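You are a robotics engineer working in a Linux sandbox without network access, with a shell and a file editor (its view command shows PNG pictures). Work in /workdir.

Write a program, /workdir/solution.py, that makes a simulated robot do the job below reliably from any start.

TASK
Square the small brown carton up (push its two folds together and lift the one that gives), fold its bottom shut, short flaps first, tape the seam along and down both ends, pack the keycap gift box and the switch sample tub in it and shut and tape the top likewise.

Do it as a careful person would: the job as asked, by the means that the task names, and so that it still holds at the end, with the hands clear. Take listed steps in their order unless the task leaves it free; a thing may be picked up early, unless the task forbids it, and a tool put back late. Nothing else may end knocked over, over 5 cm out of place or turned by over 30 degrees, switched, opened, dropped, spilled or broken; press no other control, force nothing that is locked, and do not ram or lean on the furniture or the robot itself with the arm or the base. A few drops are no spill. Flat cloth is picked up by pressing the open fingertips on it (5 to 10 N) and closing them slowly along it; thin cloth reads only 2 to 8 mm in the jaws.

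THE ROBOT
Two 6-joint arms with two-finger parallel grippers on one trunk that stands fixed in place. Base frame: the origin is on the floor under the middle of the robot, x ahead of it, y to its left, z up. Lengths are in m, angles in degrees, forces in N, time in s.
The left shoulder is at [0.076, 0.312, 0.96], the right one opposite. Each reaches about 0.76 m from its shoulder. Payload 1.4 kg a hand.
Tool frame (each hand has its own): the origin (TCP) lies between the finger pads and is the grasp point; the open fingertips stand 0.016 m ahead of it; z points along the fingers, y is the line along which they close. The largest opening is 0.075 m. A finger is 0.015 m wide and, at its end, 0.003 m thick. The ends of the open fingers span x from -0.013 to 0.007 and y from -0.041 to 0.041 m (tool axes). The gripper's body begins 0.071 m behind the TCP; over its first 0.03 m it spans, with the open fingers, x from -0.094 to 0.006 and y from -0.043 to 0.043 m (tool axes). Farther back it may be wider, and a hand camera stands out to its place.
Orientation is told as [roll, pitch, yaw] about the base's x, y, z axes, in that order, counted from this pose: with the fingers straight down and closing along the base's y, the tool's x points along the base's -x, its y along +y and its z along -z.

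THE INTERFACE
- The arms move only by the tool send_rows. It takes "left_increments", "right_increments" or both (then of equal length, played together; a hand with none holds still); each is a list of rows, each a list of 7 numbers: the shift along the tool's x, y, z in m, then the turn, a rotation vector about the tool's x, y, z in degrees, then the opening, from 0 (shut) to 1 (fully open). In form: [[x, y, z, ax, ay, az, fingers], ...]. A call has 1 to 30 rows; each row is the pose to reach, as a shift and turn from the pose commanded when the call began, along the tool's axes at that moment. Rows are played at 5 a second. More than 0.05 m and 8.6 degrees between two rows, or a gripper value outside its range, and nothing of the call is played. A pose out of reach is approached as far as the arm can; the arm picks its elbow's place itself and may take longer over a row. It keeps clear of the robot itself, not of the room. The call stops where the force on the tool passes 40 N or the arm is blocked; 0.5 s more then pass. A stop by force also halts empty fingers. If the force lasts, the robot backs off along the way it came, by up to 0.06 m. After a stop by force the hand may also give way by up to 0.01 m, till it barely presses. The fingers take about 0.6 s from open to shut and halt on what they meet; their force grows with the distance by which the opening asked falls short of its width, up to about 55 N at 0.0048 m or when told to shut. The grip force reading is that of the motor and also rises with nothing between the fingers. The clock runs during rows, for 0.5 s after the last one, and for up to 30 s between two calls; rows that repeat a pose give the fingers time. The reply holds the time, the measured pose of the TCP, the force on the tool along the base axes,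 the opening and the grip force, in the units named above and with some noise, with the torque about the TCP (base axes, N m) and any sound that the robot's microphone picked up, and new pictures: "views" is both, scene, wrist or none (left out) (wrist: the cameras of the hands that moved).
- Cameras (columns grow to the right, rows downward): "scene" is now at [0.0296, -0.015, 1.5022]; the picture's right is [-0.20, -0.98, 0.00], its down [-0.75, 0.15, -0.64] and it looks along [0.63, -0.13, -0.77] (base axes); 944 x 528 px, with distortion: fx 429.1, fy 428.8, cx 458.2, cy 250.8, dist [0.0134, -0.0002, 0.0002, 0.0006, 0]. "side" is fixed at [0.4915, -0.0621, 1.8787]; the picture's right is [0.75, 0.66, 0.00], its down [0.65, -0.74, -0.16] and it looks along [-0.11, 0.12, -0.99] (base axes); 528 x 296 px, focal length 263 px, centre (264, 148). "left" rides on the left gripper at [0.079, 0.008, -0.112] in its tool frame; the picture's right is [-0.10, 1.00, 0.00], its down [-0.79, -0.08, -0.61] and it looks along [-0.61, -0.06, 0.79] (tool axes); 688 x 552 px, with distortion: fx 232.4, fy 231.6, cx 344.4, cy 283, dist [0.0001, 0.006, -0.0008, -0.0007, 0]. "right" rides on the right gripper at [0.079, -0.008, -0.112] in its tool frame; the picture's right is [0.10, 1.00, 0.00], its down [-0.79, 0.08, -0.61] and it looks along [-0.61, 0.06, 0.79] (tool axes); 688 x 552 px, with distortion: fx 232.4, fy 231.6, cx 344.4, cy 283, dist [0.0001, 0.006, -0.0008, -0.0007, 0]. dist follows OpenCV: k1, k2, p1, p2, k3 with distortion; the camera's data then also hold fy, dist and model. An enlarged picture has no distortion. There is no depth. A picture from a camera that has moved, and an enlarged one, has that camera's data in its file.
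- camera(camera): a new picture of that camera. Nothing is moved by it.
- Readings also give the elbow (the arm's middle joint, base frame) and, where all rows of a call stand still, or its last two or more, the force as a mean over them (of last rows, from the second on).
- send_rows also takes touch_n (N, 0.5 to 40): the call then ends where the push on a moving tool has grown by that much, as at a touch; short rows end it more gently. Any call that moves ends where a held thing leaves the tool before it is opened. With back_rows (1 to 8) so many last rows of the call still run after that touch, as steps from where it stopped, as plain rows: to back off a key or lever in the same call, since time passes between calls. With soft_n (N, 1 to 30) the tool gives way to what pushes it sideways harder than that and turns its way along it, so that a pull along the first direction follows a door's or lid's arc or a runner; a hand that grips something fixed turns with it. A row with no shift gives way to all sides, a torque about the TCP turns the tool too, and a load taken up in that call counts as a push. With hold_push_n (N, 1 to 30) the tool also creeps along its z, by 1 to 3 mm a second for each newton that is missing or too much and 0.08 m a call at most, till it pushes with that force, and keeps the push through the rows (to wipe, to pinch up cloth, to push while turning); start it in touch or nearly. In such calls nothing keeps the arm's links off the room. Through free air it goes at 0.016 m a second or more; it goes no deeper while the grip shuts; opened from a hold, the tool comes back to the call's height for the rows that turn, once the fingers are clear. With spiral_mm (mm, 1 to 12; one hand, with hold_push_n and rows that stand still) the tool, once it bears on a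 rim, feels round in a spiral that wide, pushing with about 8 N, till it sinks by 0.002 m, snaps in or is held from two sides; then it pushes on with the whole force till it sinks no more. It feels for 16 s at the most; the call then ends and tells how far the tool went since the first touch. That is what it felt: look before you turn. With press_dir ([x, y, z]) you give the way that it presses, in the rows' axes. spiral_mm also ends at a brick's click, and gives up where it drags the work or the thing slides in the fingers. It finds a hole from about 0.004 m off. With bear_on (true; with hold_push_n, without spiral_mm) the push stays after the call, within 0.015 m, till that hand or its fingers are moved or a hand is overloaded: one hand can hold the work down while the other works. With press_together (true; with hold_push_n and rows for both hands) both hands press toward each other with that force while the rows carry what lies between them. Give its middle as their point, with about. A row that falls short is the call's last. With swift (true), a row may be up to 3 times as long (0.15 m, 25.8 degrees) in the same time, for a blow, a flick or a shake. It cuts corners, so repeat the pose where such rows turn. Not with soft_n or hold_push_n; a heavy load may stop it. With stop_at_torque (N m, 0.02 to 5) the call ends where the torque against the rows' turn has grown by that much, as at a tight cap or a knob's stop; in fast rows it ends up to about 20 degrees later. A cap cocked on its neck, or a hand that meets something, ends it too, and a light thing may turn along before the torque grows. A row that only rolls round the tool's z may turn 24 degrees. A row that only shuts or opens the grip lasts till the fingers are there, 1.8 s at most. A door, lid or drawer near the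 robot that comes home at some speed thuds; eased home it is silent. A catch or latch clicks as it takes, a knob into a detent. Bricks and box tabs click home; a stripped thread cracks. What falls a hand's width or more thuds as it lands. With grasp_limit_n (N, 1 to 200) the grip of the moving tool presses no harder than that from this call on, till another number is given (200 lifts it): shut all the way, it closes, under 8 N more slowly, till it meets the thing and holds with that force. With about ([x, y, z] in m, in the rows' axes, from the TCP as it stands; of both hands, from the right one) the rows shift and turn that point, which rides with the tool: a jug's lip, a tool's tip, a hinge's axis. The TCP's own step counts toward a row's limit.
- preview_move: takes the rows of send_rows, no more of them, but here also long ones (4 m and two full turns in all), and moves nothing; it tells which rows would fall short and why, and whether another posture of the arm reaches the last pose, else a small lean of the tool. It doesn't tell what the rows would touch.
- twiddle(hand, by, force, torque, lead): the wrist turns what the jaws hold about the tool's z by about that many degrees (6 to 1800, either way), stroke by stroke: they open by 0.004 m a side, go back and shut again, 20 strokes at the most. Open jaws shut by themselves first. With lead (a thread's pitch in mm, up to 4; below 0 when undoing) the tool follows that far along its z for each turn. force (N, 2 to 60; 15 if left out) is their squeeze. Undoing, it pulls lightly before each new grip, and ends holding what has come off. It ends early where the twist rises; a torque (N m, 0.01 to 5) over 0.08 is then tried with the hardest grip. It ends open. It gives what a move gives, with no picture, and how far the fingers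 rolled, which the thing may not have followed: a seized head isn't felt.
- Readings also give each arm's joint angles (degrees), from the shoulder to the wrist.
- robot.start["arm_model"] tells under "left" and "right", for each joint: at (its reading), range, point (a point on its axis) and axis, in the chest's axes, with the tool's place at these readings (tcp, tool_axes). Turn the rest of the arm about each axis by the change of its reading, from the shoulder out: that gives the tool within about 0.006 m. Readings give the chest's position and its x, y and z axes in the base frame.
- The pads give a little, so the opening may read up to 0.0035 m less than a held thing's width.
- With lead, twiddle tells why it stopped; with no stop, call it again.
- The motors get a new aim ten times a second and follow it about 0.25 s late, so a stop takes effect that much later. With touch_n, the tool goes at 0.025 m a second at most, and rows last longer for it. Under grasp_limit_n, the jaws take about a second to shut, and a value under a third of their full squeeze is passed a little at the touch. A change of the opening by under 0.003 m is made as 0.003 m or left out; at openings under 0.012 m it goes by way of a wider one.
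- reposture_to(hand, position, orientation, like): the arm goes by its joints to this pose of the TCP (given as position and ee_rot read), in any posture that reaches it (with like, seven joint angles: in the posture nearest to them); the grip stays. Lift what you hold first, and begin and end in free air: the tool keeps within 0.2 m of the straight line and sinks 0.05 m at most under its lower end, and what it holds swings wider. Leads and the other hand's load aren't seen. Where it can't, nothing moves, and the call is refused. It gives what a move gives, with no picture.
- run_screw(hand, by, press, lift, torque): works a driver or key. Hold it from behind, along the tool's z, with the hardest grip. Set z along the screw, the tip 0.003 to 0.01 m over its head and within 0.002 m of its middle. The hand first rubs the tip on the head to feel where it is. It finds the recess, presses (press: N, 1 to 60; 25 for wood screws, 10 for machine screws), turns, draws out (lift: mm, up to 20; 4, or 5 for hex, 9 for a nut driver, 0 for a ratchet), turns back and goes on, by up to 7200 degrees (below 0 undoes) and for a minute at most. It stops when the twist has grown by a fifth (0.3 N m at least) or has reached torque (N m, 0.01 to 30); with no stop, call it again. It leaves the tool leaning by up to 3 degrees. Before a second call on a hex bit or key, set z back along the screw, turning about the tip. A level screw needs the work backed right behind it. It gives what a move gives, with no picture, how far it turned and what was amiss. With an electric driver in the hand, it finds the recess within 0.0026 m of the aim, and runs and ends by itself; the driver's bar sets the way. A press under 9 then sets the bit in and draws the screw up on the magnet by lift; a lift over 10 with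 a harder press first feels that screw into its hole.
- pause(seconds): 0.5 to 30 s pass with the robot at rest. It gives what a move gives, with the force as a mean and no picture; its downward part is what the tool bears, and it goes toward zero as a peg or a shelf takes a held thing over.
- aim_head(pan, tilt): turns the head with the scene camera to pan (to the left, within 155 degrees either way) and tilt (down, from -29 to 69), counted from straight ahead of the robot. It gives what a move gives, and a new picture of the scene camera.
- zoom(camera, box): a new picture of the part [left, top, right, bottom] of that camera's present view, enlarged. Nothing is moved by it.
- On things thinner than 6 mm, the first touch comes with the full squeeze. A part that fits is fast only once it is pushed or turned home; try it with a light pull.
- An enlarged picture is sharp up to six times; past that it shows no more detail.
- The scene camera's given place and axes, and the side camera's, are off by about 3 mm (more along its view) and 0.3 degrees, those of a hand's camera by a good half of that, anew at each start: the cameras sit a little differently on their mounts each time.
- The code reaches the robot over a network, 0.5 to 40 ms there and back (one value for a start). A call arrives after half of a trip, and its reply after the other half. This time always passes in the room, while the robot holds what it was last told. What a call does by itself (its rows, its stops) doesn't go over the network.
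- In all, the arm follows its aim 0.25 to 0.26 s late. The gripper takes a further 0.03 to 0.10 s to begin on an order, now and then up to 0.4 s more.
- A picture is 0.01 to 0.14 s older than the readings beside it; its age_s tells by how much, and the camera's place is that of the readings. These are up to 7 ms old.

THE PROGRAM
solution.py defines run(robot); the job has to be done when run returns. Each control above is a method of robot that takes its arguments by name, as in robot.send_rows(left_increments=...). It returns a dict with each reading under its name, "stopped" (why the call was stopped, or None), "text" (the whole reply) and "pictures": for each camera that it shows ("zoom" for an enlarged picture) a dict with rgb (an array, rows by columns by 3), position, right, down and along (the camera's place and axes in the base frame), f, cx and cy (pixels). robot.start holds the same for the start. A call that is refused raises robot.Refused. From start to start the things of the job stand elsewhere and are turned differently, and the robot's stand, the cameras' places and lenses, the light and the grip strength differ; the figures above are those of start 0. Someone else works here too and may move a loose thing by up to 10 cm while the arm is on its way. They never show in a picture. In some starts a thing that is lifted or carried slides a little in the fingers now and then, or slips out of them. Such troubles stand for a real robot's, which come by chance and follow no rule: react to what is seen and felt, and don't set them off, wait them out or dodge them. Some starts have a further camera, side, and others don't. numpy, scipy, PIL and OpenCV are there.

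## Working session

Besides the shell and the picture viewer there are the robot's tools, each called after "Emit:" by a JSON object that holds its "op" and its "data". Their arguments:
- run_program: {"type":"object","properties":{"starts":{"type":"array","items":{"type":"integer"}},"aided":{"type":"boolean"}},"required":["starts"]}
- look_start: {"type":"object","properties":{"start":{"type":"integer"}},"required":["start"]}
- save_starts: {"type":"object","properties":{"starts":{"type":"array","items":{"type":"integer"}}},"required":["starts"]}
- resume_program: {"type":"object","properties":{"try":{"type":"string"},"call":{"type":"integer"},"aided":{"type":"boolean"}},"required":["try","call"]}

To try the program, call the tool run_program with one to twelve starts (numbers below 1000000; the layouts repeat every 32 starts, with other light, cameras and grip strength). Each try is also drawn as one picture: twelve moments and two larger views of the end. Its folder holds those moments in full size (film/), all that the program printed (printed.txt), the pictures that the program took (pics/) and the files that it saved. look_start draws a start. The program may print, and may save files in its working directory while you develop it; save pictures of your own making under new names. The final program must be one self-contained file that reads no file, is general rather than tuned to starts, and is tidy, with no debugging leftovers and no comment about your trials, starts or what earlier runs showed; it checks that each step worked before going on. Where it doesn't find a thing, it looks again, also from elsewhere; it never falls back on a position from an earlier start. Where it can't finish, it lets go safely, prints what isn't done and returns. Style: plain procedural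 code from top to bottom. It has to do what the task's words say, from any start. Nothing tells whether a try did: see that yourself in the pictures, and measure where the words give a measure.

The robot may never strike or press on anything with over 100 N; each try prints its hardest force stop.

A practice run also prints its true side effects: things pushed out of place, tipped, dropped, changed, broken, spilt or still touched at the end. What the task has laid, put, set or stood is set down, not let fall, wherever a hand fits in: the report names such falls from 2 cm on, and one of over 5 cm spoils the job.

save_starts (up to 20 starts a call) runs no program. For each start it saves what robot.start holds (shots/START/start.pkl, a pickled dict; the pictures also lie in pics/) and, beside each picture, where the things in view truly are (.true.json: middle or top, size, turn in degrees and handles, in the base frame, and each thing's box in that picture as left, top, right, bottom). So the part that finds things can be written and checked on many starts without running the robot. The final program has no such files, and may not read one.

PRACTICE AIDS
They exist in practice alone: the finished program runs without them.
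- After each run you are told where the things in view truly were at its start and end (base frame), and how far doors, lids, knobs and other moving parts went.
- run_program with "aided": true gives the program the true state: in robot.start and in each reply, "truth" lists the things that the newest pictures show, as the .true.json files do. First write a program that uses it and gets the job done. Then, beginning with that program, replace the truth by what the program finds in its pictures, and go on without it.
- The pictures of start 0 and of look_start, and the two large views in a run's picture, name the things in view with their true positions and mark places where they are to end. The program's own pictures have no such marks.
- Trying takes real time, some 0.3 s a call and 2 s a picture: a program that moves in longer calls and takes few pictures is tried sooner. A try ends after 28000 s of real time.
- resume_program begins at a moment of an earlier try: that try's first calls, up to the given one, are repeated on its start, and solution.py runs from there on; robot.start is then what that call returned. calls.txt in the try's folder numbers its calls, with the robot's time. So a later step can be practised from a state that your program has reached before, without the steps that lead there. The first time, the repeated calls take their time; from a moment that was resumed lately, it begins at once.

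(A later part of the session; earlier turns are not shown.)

View /workdir/tmp/m.jpg

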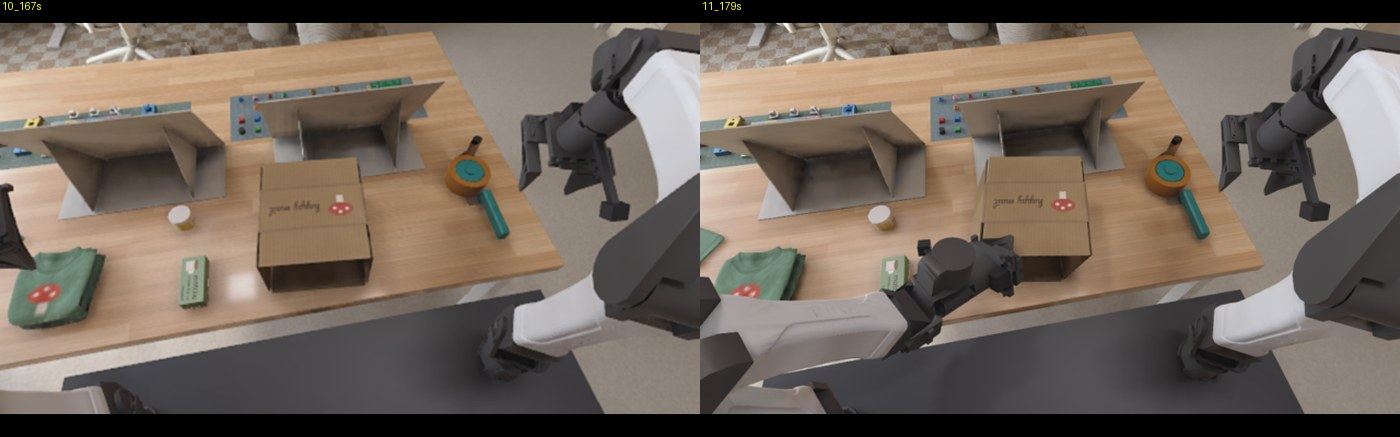

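```bash
cd /workdir && wc -l src/*.py && cat src/c_steps.py
```

```text
  384 src/a_base.py
  380 src/b_vision.py
  452 src/c_steps.py
  255 src/d_tape.py
   70 src/e_run.py
 1541 total
# ---------------------------------------------------------------- looking round

ITEMS = ('gift box', 'tub')


def survey():
    """Finds the table's edge and the four things, and learns from the flat carton how far off each arm is."""
    park(*HANDS)
    S.head = call('aim_head', pan=-10, tilt=58)['pictures']['scene']
    before = scene_picture(vec(0.42, -0.17, TABLE), 0.62)
    S.edge = table_edge(before)
    flat = dict(shear=2, lying=True, sealed=False, far=0, left=0, near=0, right=0)
    searches = {'carton': (SimpleNamespace(x=0.45, y=-0.17, yaw=0, **flat), (0.17, 0.25), 36),
                'gift box': (SimpleNamespace(x=0.48, y=0.12, yaw=0), (0.25, 0.28), 88),
                'tub': (SimpleNamespace(x=0.48, y=0.12, yaw=0), (0.25, 0.28), 0),
                'gun': (SimpleNamespace(x=0.53, y=-0.5, yaw=5), (0.18, 0.2), 32)}
    picture = studied(before)
    S.things = {name: fit(picture, name, *search) for name, search in searches.items()}
    for name, thing in S.things.items():
        if not plain_to_see(name, thing):
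            find(name)
    views = {hand: [] for hand in HANDS}
    for hand in HANDS:
        for pose in viewpoints(hand):
            travel(hand, pose)
            views[hand].append(wrist_picture(hand))
        park(hand)
    carton = S.things['carton']
    check(apart(carton, find('carton')) < 0.005, 'the carton has been moved')
    for hand in HANDS:
        S.error[hand] = np.zeros(14)
        check(solve_error(hand, views[hand], before) > 0.35, f"the {hand} camera's pictures do not match the scene camera's")


def work_place():
    """Where the carton stands while its short flaps are folded and while it is packed."""
    far = np.interp(S.edge, [0.28, 0.38], [0, 1])
    return dict(x=np.clip(0.41, S.edge + 0.08, S.edge + 0.175), y=-0.02 + 0.05 * far, yaw=10 + 10 * far)


def taping_place():
    """The seam runs aslant there, so that the tape gun passes between the leaflet stands, the robot and the left arm."""
    far = np.interp(S.edge, [0.235, 0.335], [0, 1])
    return dict(x=np.clip(0.44, S.edge + 0.095, S.edge + 0.178), y=-0.16 + 0.05 * far, yaw=38 + 14 * far)


def clearance(hand, pose, but=()):
    arm = balls(hand, pose)
    return min(gap_to_block(arm, *block) for block in blocks(but))


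def shut_on(hand, what, force, least, most):
    set_jaws(hand, 0, grasp_limit_n=force)
    check(least < jaws(hand) < most, f'the {hand} hand has no hold of {what}')


def take_along(hand, name, points):
    """Notes that the hand now carries a thing, given by balls round it."""
    p, R, _ = aim_of(hand)
    S.held[hand], S.load[hand] = name, [(*(R.T @ (ball[:3] - p)), ball[3]) for ball in points]


def release(hand, opening):
    set_jaws(hand, opening)
    S.held[hand], S.load[hand] = None, []


def lower(hand, most):
    """Lowers the hand till what it holds stands firm, which shows in the hand staying behind."""
    start, lags = aim_of(hand), []
    for drop in np.arange(0.005, most, 0.005):
        move({hand: [shifted(start, -drop * UP)]})
        lags.append(tool(hand)[0][2] - aim_of(hand)[0][2])
        if len(lags) > 1 and lags[-1] - lags[-2] > 0.002 and lags[-1] > 0.005:
            move({hand: [shifted(start, (lags[-1] - drop - 0.001) * UP)]})
            return
    raise Trouble('nothing bears what is being set down')


def corners_of(name):
    middle, yaw, half = block_of(name)
    return [np.r_[middle + rz(yaw) @ (half * (2 * np.array(signs) - 1)), 0] for signs in np.ndindex(2, 2, 2)]


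# ---------------------------------------------------------------- the gift box and the tub

def item_grip(name, thing, turn, lean=0, tilt=0):
    R = rz(thing.yaw + turn) @ ry(lean) @ rx(tilt) @ FINGERS_DOWN
    return at(thing, TABLE + SIZE[name][2] - 0.012 + 0.035 * abs(sin(tilt))), R, 1


def best_grip(name, thing, leans, tilts):
    """The most upright grip from above that the left hand can reach: its worth, turn, lean and tilt."""
    options = [(turn, lean, tilt) for turn in range(0, 360, 15 if name == 'tub' else 180) for lean in leans for tilt in tilts]
    worth = []
    for option in options:
        grip = item_grip(name, thing, *option)
        poses = grip, shifted(grip, 0.06 * UP)
        spare = margin('left', *poses)
        room = min(clearance('left', pose, but=[name]) for pose in poses) if spare > 3 else 0
        worth.append(min(spare, 12) - 0.2 * abs(option[1]) - 0.6 * abs(option[2]) - 100 * (room < 0.004))
    return max(worth), *options[np.argmax(worth)]


def pick_up(name, leans, tilts):
    """Takes an item with the left hand, after a last look from just above it; gives the lean of the grip."""
    for _ in range(4):
        thing = S.things[name]
        worth, *style = best_grip(name, thing, leans, tilts)
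        check(worth > -50, f'the {name} is out of reach')
        travel('left', shifted(item_grip(name, thing, *style), 0.06 * UP))
        seen = sighting(name, 'left') or find(name)
        S.things[name] = changed(seen, yaw=thing.yaw + wrap(seen.yaw - thing.yaw, 180))
        if apart(seen, thing) < 0.01 and abs(S.things[name].yaw - thing.yaw) < 6:
            break
    else:
        raise Trouble(f'the {name} does not stay in its place')
    grip = item_grip(name, S.things[name], *style)
    move({'left': [shifted(grip, 0.04 * UP), grip]}, step=0.015)
    shut_on('left', f'the {name}', 10, 0.045, 0.058)
    take_along('left', name, corners_of(name))
    move({'left': [shifted(grip, 0.055 * UP, opening=0)]}, step=0.015)
    check(jaws('left') > 0.045, f'the {name} has slipped out')
    return style[1]


def squaring_place():
    return dict(x=max(0.43, S.edge + 0.09), y=max(-0.16, S.things['gun'].y + 0.31), yaw=0)


def right_side(name):
    return min(corner[1] for corner in corners_of(name))


def handy(name):
    return right_side(name) > max(0.205, squaring_place()['y'] + 0.33) and best_grip(name, S.things[name], (0,), (0,))[0] > 8


def make_room():
    """Sets the gift box and the tub aside, where they are out of the way and easy to take."""
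    for name in sorted(ITEMS, key=lambda name: -S.things[name].y):
        if handy(name):
            continue
        find(name)
        lean = pick_up(name, range(-55, 11, 5), (0,) if name == 'tub' else range(-24, 25, 6))
        neighbour = block_of(ITEMS[name == ITEMS[0]])
        spots = [SimpleNamespace(x=x, y=y, yaw=0) for x in np.arange(S.edge + SIZE[name][0] / 2 + 0.015, min(0.58, S.edge + 0.25), 0.01) for y in (0.265, 0.24)]

        def worth(spot):
            body = np.array([(spot.x + k * (SIZE[name][0] - 0.05) / 2, spot.y, TABLE + 0.02, 0.027) for k in (-1, 0, 1)])
< truncated lines 209-235 >
...and, tip, axes(0.3 * (out - SIDE[hand] * Y[:, 1]) - UP, -out), 14)
        return fingertips(hand, tip - 0.005 * R[:, 0], R, -force * UP)

    for hand in HANDS:
        travel(hand, on_top(hand, 0, 0.03))
    check_unmoved('carton')
    move({hand: [on_top(hand, 0, 0, 4)] for hand in HANDS}, step=0.006)
    move({hand: [on_top(hand, k, 0, 4) for k in np.linspace(0, over, 12)] for hand in HANDS}, step=0.008, turn=3)
    move({hand: [on_top(hand, over, 0.04)] for hand in HANDS}, step=0.01)
    S.things['carton'] = goal
    stand_by(*HANDS)


def fold_line(carton):
    """Of a lying carton: the middle of its left lower crease, and the way along its lower wall."""
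    right = -heading(carton.yaw + 90)
    return at(carton, TABLE) - (0.11 + 0.075 * cos(carton.shear)) * right, right


def rising_fold(crease, right, shear):
    """Where the right fold is when the walls have opened so far."""
    return crease + (0.22 + 0.15 * cos(shear)) * right + (BOARD + 0.15 * sin(shear)) * UP


def anchor(crease, yaw, shear, push=0, press=0):
    """The shut left fingertips on the table, as a stop for the left fold."""
    right = -heading(yaw + 90)
    R = leaned('left', crease, rpy(-np.interp(shear, [70, 105], [33, 52]), 0, yaw))
    return fingertips('left', crease - 0.007 * right, R, push * right - press * UP)


def crack_open(carton, push, height):
    """The left fingers stand against the left fold; the right ones push the right fold toward it and lift it."""
    crease, right = fold_line(carton)
    start = crease + 0.39 * right

    def stop(force):
        return anchor(crease, carton.yaw, 0, 0.9 * force, 8 + 0.4 * force)

    def pusher(tip, force=0 * UP):
        return fingertips('right', tip, leaned('right', tip, rpy(16, 0, carton.yaw)), force)

    def lifter(shear, force, back=0):
        return pusher(rising_fold(felt, right, shear) + back * right, -force * right)

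    travel('left', anchor(crease + 0.05 * UP, carton.yaw, 0))
    travel('right', pusher(start + 0.05 * UP))
    check_unmoved('carton')
    move({'left': [anchor(crease + 0.015 * UP, carton.yaw, 0)], 'right': [pusher(start + 0.015 * UP)]})
    move({'left': [anchor(crease - 0.003 * UP, carton.yaw, 0), stop(0)], 'right': [pusher(start), pusher(start, -1.5 * UP)]}, step=0.005)
    # The right fingertips feel where the table is, and where the fold is once the carton lies against the left ones.
    level = (tip_of('right')[2] - TABLE) * UP
    move({'left': [stop(4)], 'right': [pusher(crease + 0.356 * right + level + 0.003 * UP)]}, step=0.005)
    felt = crease + level + ((tip_of('right') - crease) @ right - 0.371) * right
    move({'left': [stop(0), stop(0), stop(4), stop(6), stop(push), stop(push), stop(8), stop(8)],
          'right': [lifter(0, 0, 0.01), lifter(height, 0, 0.008), lifter(height, 4), lifter(5.4, 7), lifter(5.4, push), lifter(13, push),
                    lifter(24, 8), lifter(30, 8)]}, step=0.005)
    S.things['carton'] = sighting('carton', turn=4, shear=(2, 45)) or carton
    check(S.things['carton'].shear > 10, 'the fold did not give')
    move({'right': [lifter(shear, np.interp(shear, [30, 55], [8, 4])) for shear in range(33, 58, 3)]
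          + [lifter(shear, 2, np.interp(shear, [10, 30], [0.03, 0])) for shear in range(52, 7, -4)]})
    move({'left': [anchor(crease + 0.04 * UP - 0.008 * right, carton.yaw, 0)], 'right': [shifted(aim_of('right'), 0.06 * UP + 0.02 * right)]})
    S.things['carton'] = changed(S.things['carton'], shear=16)


def fork(crease, yaw, shear, up=None, back=0, press=None):
    """The open right jaws astride the right fold."""
    right = -heading(yaw + 90)
    up = np.interp(shear, [17, 40, 60, 95, 112], [0.002, 0.006, 0.006, 0.001, 0]) if up is None else up
    press = np.interp(shear, [95, 110, 130], [0, 4, 3]) if press is None else press
    push = np.interp(shear, [15, 45, 70, 110, 130], [7, 6, 2, 1.5, 0]) * (back == 0)
    wall = max(shear, 75)
    lower = rising_fold(crease, right, shear) + BOARD * UP + (0.003 * sin(wall) + back) * right
    lower -= (0.075 * sin(15) - up) * (UP + right * cos(wall) / sin(wall))
    tip = lower - 0.0375 * (cos(15) * right - sin(15) * UP)
    R = leaned('right', tip, rz(yaw) @ rx(15) @ ry(-np.interp(shear, [15, 80], [3, 20])) @ FINGERS_DOWN)
    return fingertips('right', tip, R, -push * right - press * UP, 1)


def open_out(carton, hold):
    """Raises the right fold and bends the walls past square, so that they spring back to it."""
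    crease, right = fold_line(carton)
    shears, pushed = np.arange(carton.shear, 110, 2.4), crease - 0.003 * right
    ready = fork(crease, carton.yaw, carton.shear, back=0.015)
    travel('left', anchor(crease + 0.04 * UP - 0.008 * right, carton.yaw, carton.shear))
    travel('right', shifted(ready, 0.05 * UP))
    move({'left': [anchor(crease + up * UP, carton.yaw, carton.shear, 0, press) for up, press in ((0.01, 0), (-0.003, 0), (0, 6))],
          'right': [shifted(ready, 0.01 * UP), ready, ready]}, step=0.008)
    ways = {'left': [anchor(crease, carton.yaw, shear, np.interp(shear, [15, 45, 70], [6, 5, 2]), np.interp(shear, [45, 80], [10, 4]))
                     for shear in shears],
            'right': [fork(pushed, carton.yaw, shear) for shear in shears]}
    move({hand: ways[hand][:1] for hand in HANDS}, step=0.004)
    send(ways)
    move({'left': [anchor(crease - 0.035 * right + 0.025 * UP, carton.yaw, 110), anchor(crease - 0.15 * right + 0.11 * UP, carton.yaw, 70)]})
    send({'right': [fork(pushed, carton.yaw, shear) for shear in range(112, 141, 2)]})
    call('pause', seconds=hold)
    send({'right': [fork(pushed, carton.yaw, shear, np.interp(shear, [90, 115], [0.008, 0])) for shear in range(138, 70, -3)]})
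    move({'right': [shifted(aim_of('right'), 0.05 * UP + 0.02 * right)]})
    x, y, _ = crease + 0.11 * right
    S.things['carton'] = changed(carton, x=x, y=y, shear=88)


def square_up():
    carton = find('carton', shear=(2, 100))
    if carton.shear < 10:
        place = changed(carton, **squaring_place())
        if abs(carton.x - place.x) > 0.04 or not place.y - 0.03 < carton.y < min(map(right_side, ITEMS)) - 0.32 or abs(carton.yaw) > 10:
            slide_to(carton, place)
            carton = find('carton')
        crack_open(carton, 18 + 2 * S.tries, (1.1, 0.6, 1.6)[S.tries])
        carton = find('carton', shear=(2, 60))
        check(carton.shear > 10, 'the carton fell flat again')
    if carton.shear < 87:
        open_out(carton, 4 + 8 * S.tries)
    stand_by(*HANDS)
    check(abs(find('carton', shear=(2, 110)).shear - 90) < 4.5, 'the carton is not square')


# ---------------------------------------------------------------- moving the carton by a long flap

def on_flap(crease, M, slant, opening=0):
    """The left jaws, slanting, on a long flap; M has the flap's normal as x and the way from its crease to its edge as z."""
    z = -M @ vec(0, sin(slant), cos(slant))
    return crease + M @ vec(0, 0.0003 * slant, 0.04), axes(z, np.cross(M[:, 0], z)), opening


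def stand_up():
    """Takes the lying carton by its upper flap and stands it with that end up."""
    carton = find('carton', far=(-20, 20))
    goal = changed(carton, **work_place(), lying=False, far=0, near=0)
    start, end = hinge(carton, 'far')[0], hinge(goal, 'far')[0]

    def plan(slant, bend):
        grip = on_flap(start + 0.001 * UP, rz(carton.yaw) @ ry(bend - 90), slant, 0.8)
        swing = []
        for k in np.linspace(0, 1, 9):
            M = rz(carton.yaw + k * (goal.yaw - carton.yaw)) @ ry((1 - k) * (bend - 90))
            lowest = min((M @ vec(x, 0, z))[2] for x in (0, -0.15) for z in (TABLE - end[2], FLAP))
            x, y, _ = start + k * (end - start)
            swing.append(on_flap(vec(x, y, TABLE + 0.05 - lowest), M, slant))
        return [shifted(grip, 0.018 * UP, 0.08), shifted(grip, -0.01 * UP, 0.06), grip, *swing,
                *(on_flap(end + up * UP, rz(goal.yaw) @ ry(angle), slant) for up, angle in ((0.035, 0), (0, 18)))]

    def worth(style):
        poses = plan(*style)
        room = min(clearance('left', pose, but=S.things) for pose in poses[:4])
        return min(12, margin('left', *poses)) + 1000 * min(room, 0.02) - 0.05 * style[0] - 0.15 * style[1]

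    poses = plan(*max(itertools.product(range(30, 51, 5), range(10, 40, 4)), key=worth))
    stand_by('right')
    travel('left', poses[0])
    check_unmoved('carton')
    move({'left': poses[1:3]}, step=0.02)
    shut_on('left', 'the flap', 20, 0.001, 0.008)
    take_along('left', 'carton', corners_of('carton'))
    move({'left': poses[3:-1]}, step=0.02)
    check(jaws('left') > 0.001, 'the flap has slipped out')
    S.things['carton'] = goal
    lower('left', 0.06)
    # The carton's weight has bent the flap inward, where it would be in the short flaps' way.
    p, R, _ = aim_of('left')
    bent, free = ((end + Q @ (p - end), Q @ R, 0) for Q in (turn_by(angle * heading(goal.yaw + 90)) for angle in (18, 3)))
    move({'left': [bent]}, turn=4)
    release('left', 0.5)
    move({'left': [shifted(free, opening=0.8), shifted(free, back=0.075, opening=0.8)]})
    stand_by('left')


def drag_to(place):
    """Takes the standing carton by a long flap and brings it to another place."""
    carton = find('carton', far=(-20, 20), near=(-20, 20))
    if apart(carton, SimpleNamespace(**place)) < 0.02 and abs(carton.yaw - place['yaw']) < 6:
        return
    stages = [changed(carton, **{key: getattr(carton, key) + k * (place[key] - getattr(carton, key)) for key in place})
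              for k in np.linspace(0, 1, 5)]
    lift = (0.002 if carton.sealed else 0.012) * UP

    def plan(flap, slant):
        grips = [on_flap(hinge(stage, flap)[0] - 0.001 * UP, rz(stage.yaw), slant) for stage in stages]
        return [shifted(grips[0], back=0.075, opening=0.8), shifted(grips[0], opening=0.8), *(shifted(grip, lift) for grip in grips),
                grips[-1], shifted(grips[-1], back=0.09, opening=0.8)]

    options = [(flap, slant) for flap in ('far', 'near') for slant in (25, 30, 35, 40, 45)]
    poses = plan(*max(options, key=lambda o: min(10, margin('left', *plan(*o))) - 0.1 * o[1]))
    stand_by('right')
    travel('left', poses[0])
    check_unmoved('carton')
    move({'left': poses[1:2]}, step=0.02)
    shut_on('left', 'the flap', 25, 0.001, 0.008)
    take_along('left', 'carton', corners_of('carton'))
    move({'left': poses[2:-1]}, step=0.012, turn=4)
    S.things['carton'] = stages[-1]
    release('left', 0.8)
    move({'left': poses[-1:]}, step=0.025)
    stand_by('left')
    carton = find('carton', far=(-20, 20), near=(-20, 20))
    check(apart(carton, stages[-1]) < 0.025 and abs(carton.yaw - place['yaw']) < 8, 'the carton did not come along')


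def turn_for_taping():
    drag_to(taping_place())


# ---------------------------------------------------------------- folding the flaps

def on_fold(hand, carton, style, angle, radius, out=0, force=0):
    """Shut fingertips on the outside of a flap that stands at this angle."""
    flap, offset, leans, sides, turn = style
    crease, inward = hinge(carton, flap)
    along, normal = np.cross(UP, inward), sin(angle) * UP - cos(angle) * inward
    lean, side = (np.tan(np.radians(np.interp(angle, [0, 90, 150], values))) for values in (leans, sides))
    tip = crease + offset * along + radius * (sin(angle) * inward + cos(angle) * UP) + out * normal
    R = leaned(hand, tip, axes(lean * inward + side * along - UP, rz(turn) @ -inward), 14)
    tip += (0.002 + 0.01 * abs(R[:, 0] @ normal) + 0.002 * abs(R[:, 1] @ normal)) * normal + 0.003 * R[:, 0]
    return fingertips(hand, tip, R, -force * normal)


def fold_pair(carton, styles, top, hold, radius, force):
    """Both hands fold two facing flaps at once, so that the pushes cancel, and let them spring back."""
    def way(hand, angles, outs=(0, 0), forces=(0, 0, 0)):
        return [on_fold(hand, carton, styles[hand], angle, np.interp(angle, [30, 90], [0.055, radius]),
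                        np.interp(angle, [rest, top], outs), np.interp(angle, [0, 10, top], forces)) for angle in angles]

    rest, first = max(30, top - 90), min(getattr(carton, style[0]) for style in styles.values())
    for hand in HANDS:
        travel(hand, on_fold(hand, carton, styles[hand], first, 0.1 if first < 30 else 0.055, 0.035))
    check_unmoved('carton')
    move({hand: [on_fold(hand, carton, styles[hand], first, 0.06, 0.025)] for hand in HANDS}, step=0.02)
    move({hand: way(hand, np.arange(top, first - 16, -6)[::-1], forces=(0, 1.5, force)) for hand in HANDS})
    if hold:
        call('pause', seconds=hold)
    move({hand: way(hand, np.linspace(top, rest, 10), outs=(0.015, 0)) + [on_fold(hand, carton, styles[hand], rest, 0.065, 0.045)]
          for hand in HANDS})


def fold_short_flaps():
    """Folds the short flaps so far past flat that they stay down."""
    drag_to(work_place())
    carton = find('carton', left=(-20, 110), right=(-20, 110))
    fold_pair(carton, {hand: (hand, 0, (34, 32, 17), (0, 0, 0), 0) for hand in HANDS}, 152 + 3 * S.tries, 10, 0.05, 4)
    S.things['carton'] = changed(carton, left=92, right=92)
    stand_by(*HANDS)
    carton = find('carton', left=(-20, 110), right=(-20, 110))
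    check(min(carton.left, carton.right) > 84, 'a short flap stands up again')


def astride_seam(carton, opening, up=0, force=0):
    """The open left fingertips, one on each long flap."""
    R = rpy(0, -35, carton.yaw - 90)
    tip = at(carton, hinge(carton, 'far')[0][2] + 0.004 + up) + 0.07 * heading(carton.yaw + 90)
    return fingertips('left', tip - 0.007 * R[:, 0], R, -force * UP, opening)


def beside_seam(carton, up=0, force=0):
    """The shut left fingertips on the far long flap, leaning out of the tape gun's way."""
    Y = rz(carton.yaw)
    z = unit(Y @ vec(-1.6, -1, -1))
    R = axes(z, np.cross(Y[:, 0], z))
    return fingertips('left', at(carton, hinge(carton, 'far')[0][2] + 0.002 + up) + Y @ vec(0.058, 0.07, 0), R, -force * UP)


def fold_long_flaps():
    """Folds the long flaps in and holds them shut with the left hand."""
    carton = find('carton', far=(-20, 95), near=(-20, 95))
    if min(carton.far, carton.near) < 30:
        styles = {'left': ('far', -0.015, (15, 12, 0), (40, 30, 0), 90), 'right': ('near', -0.015, (18, 14, 0), (0, 0, 0), -90)}
        fold_pair(carton, styles, 90, 0, 0.044, 5)
        S.things['carton'] = changed(carton, far=42, near=42)
        stand_by(*HANDS)
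        carton = find('carton', far=(-20, 95), near=(-20, 95))
        check(min(carton.far, carton.near) > 28, 'a long flap did not fold')
    travel('left', astride_seam(carton, 1, 0.065))
    move({'left': [astride_seam(carton, 1, 0, 9), astride_seam(carton, 0.5, 0, 9)]}, step=0.006)
    move({'left': [astride_seam(carton, 0.5, -0.004, 16)]}, step=0.005)
    S.things['carton'] = changed(carton, far=90, near=90)
    check(tip_of('left')[2] < hinge(carton, 'far')[0][2] + 0.014, 'the long flaps do not shut')
```

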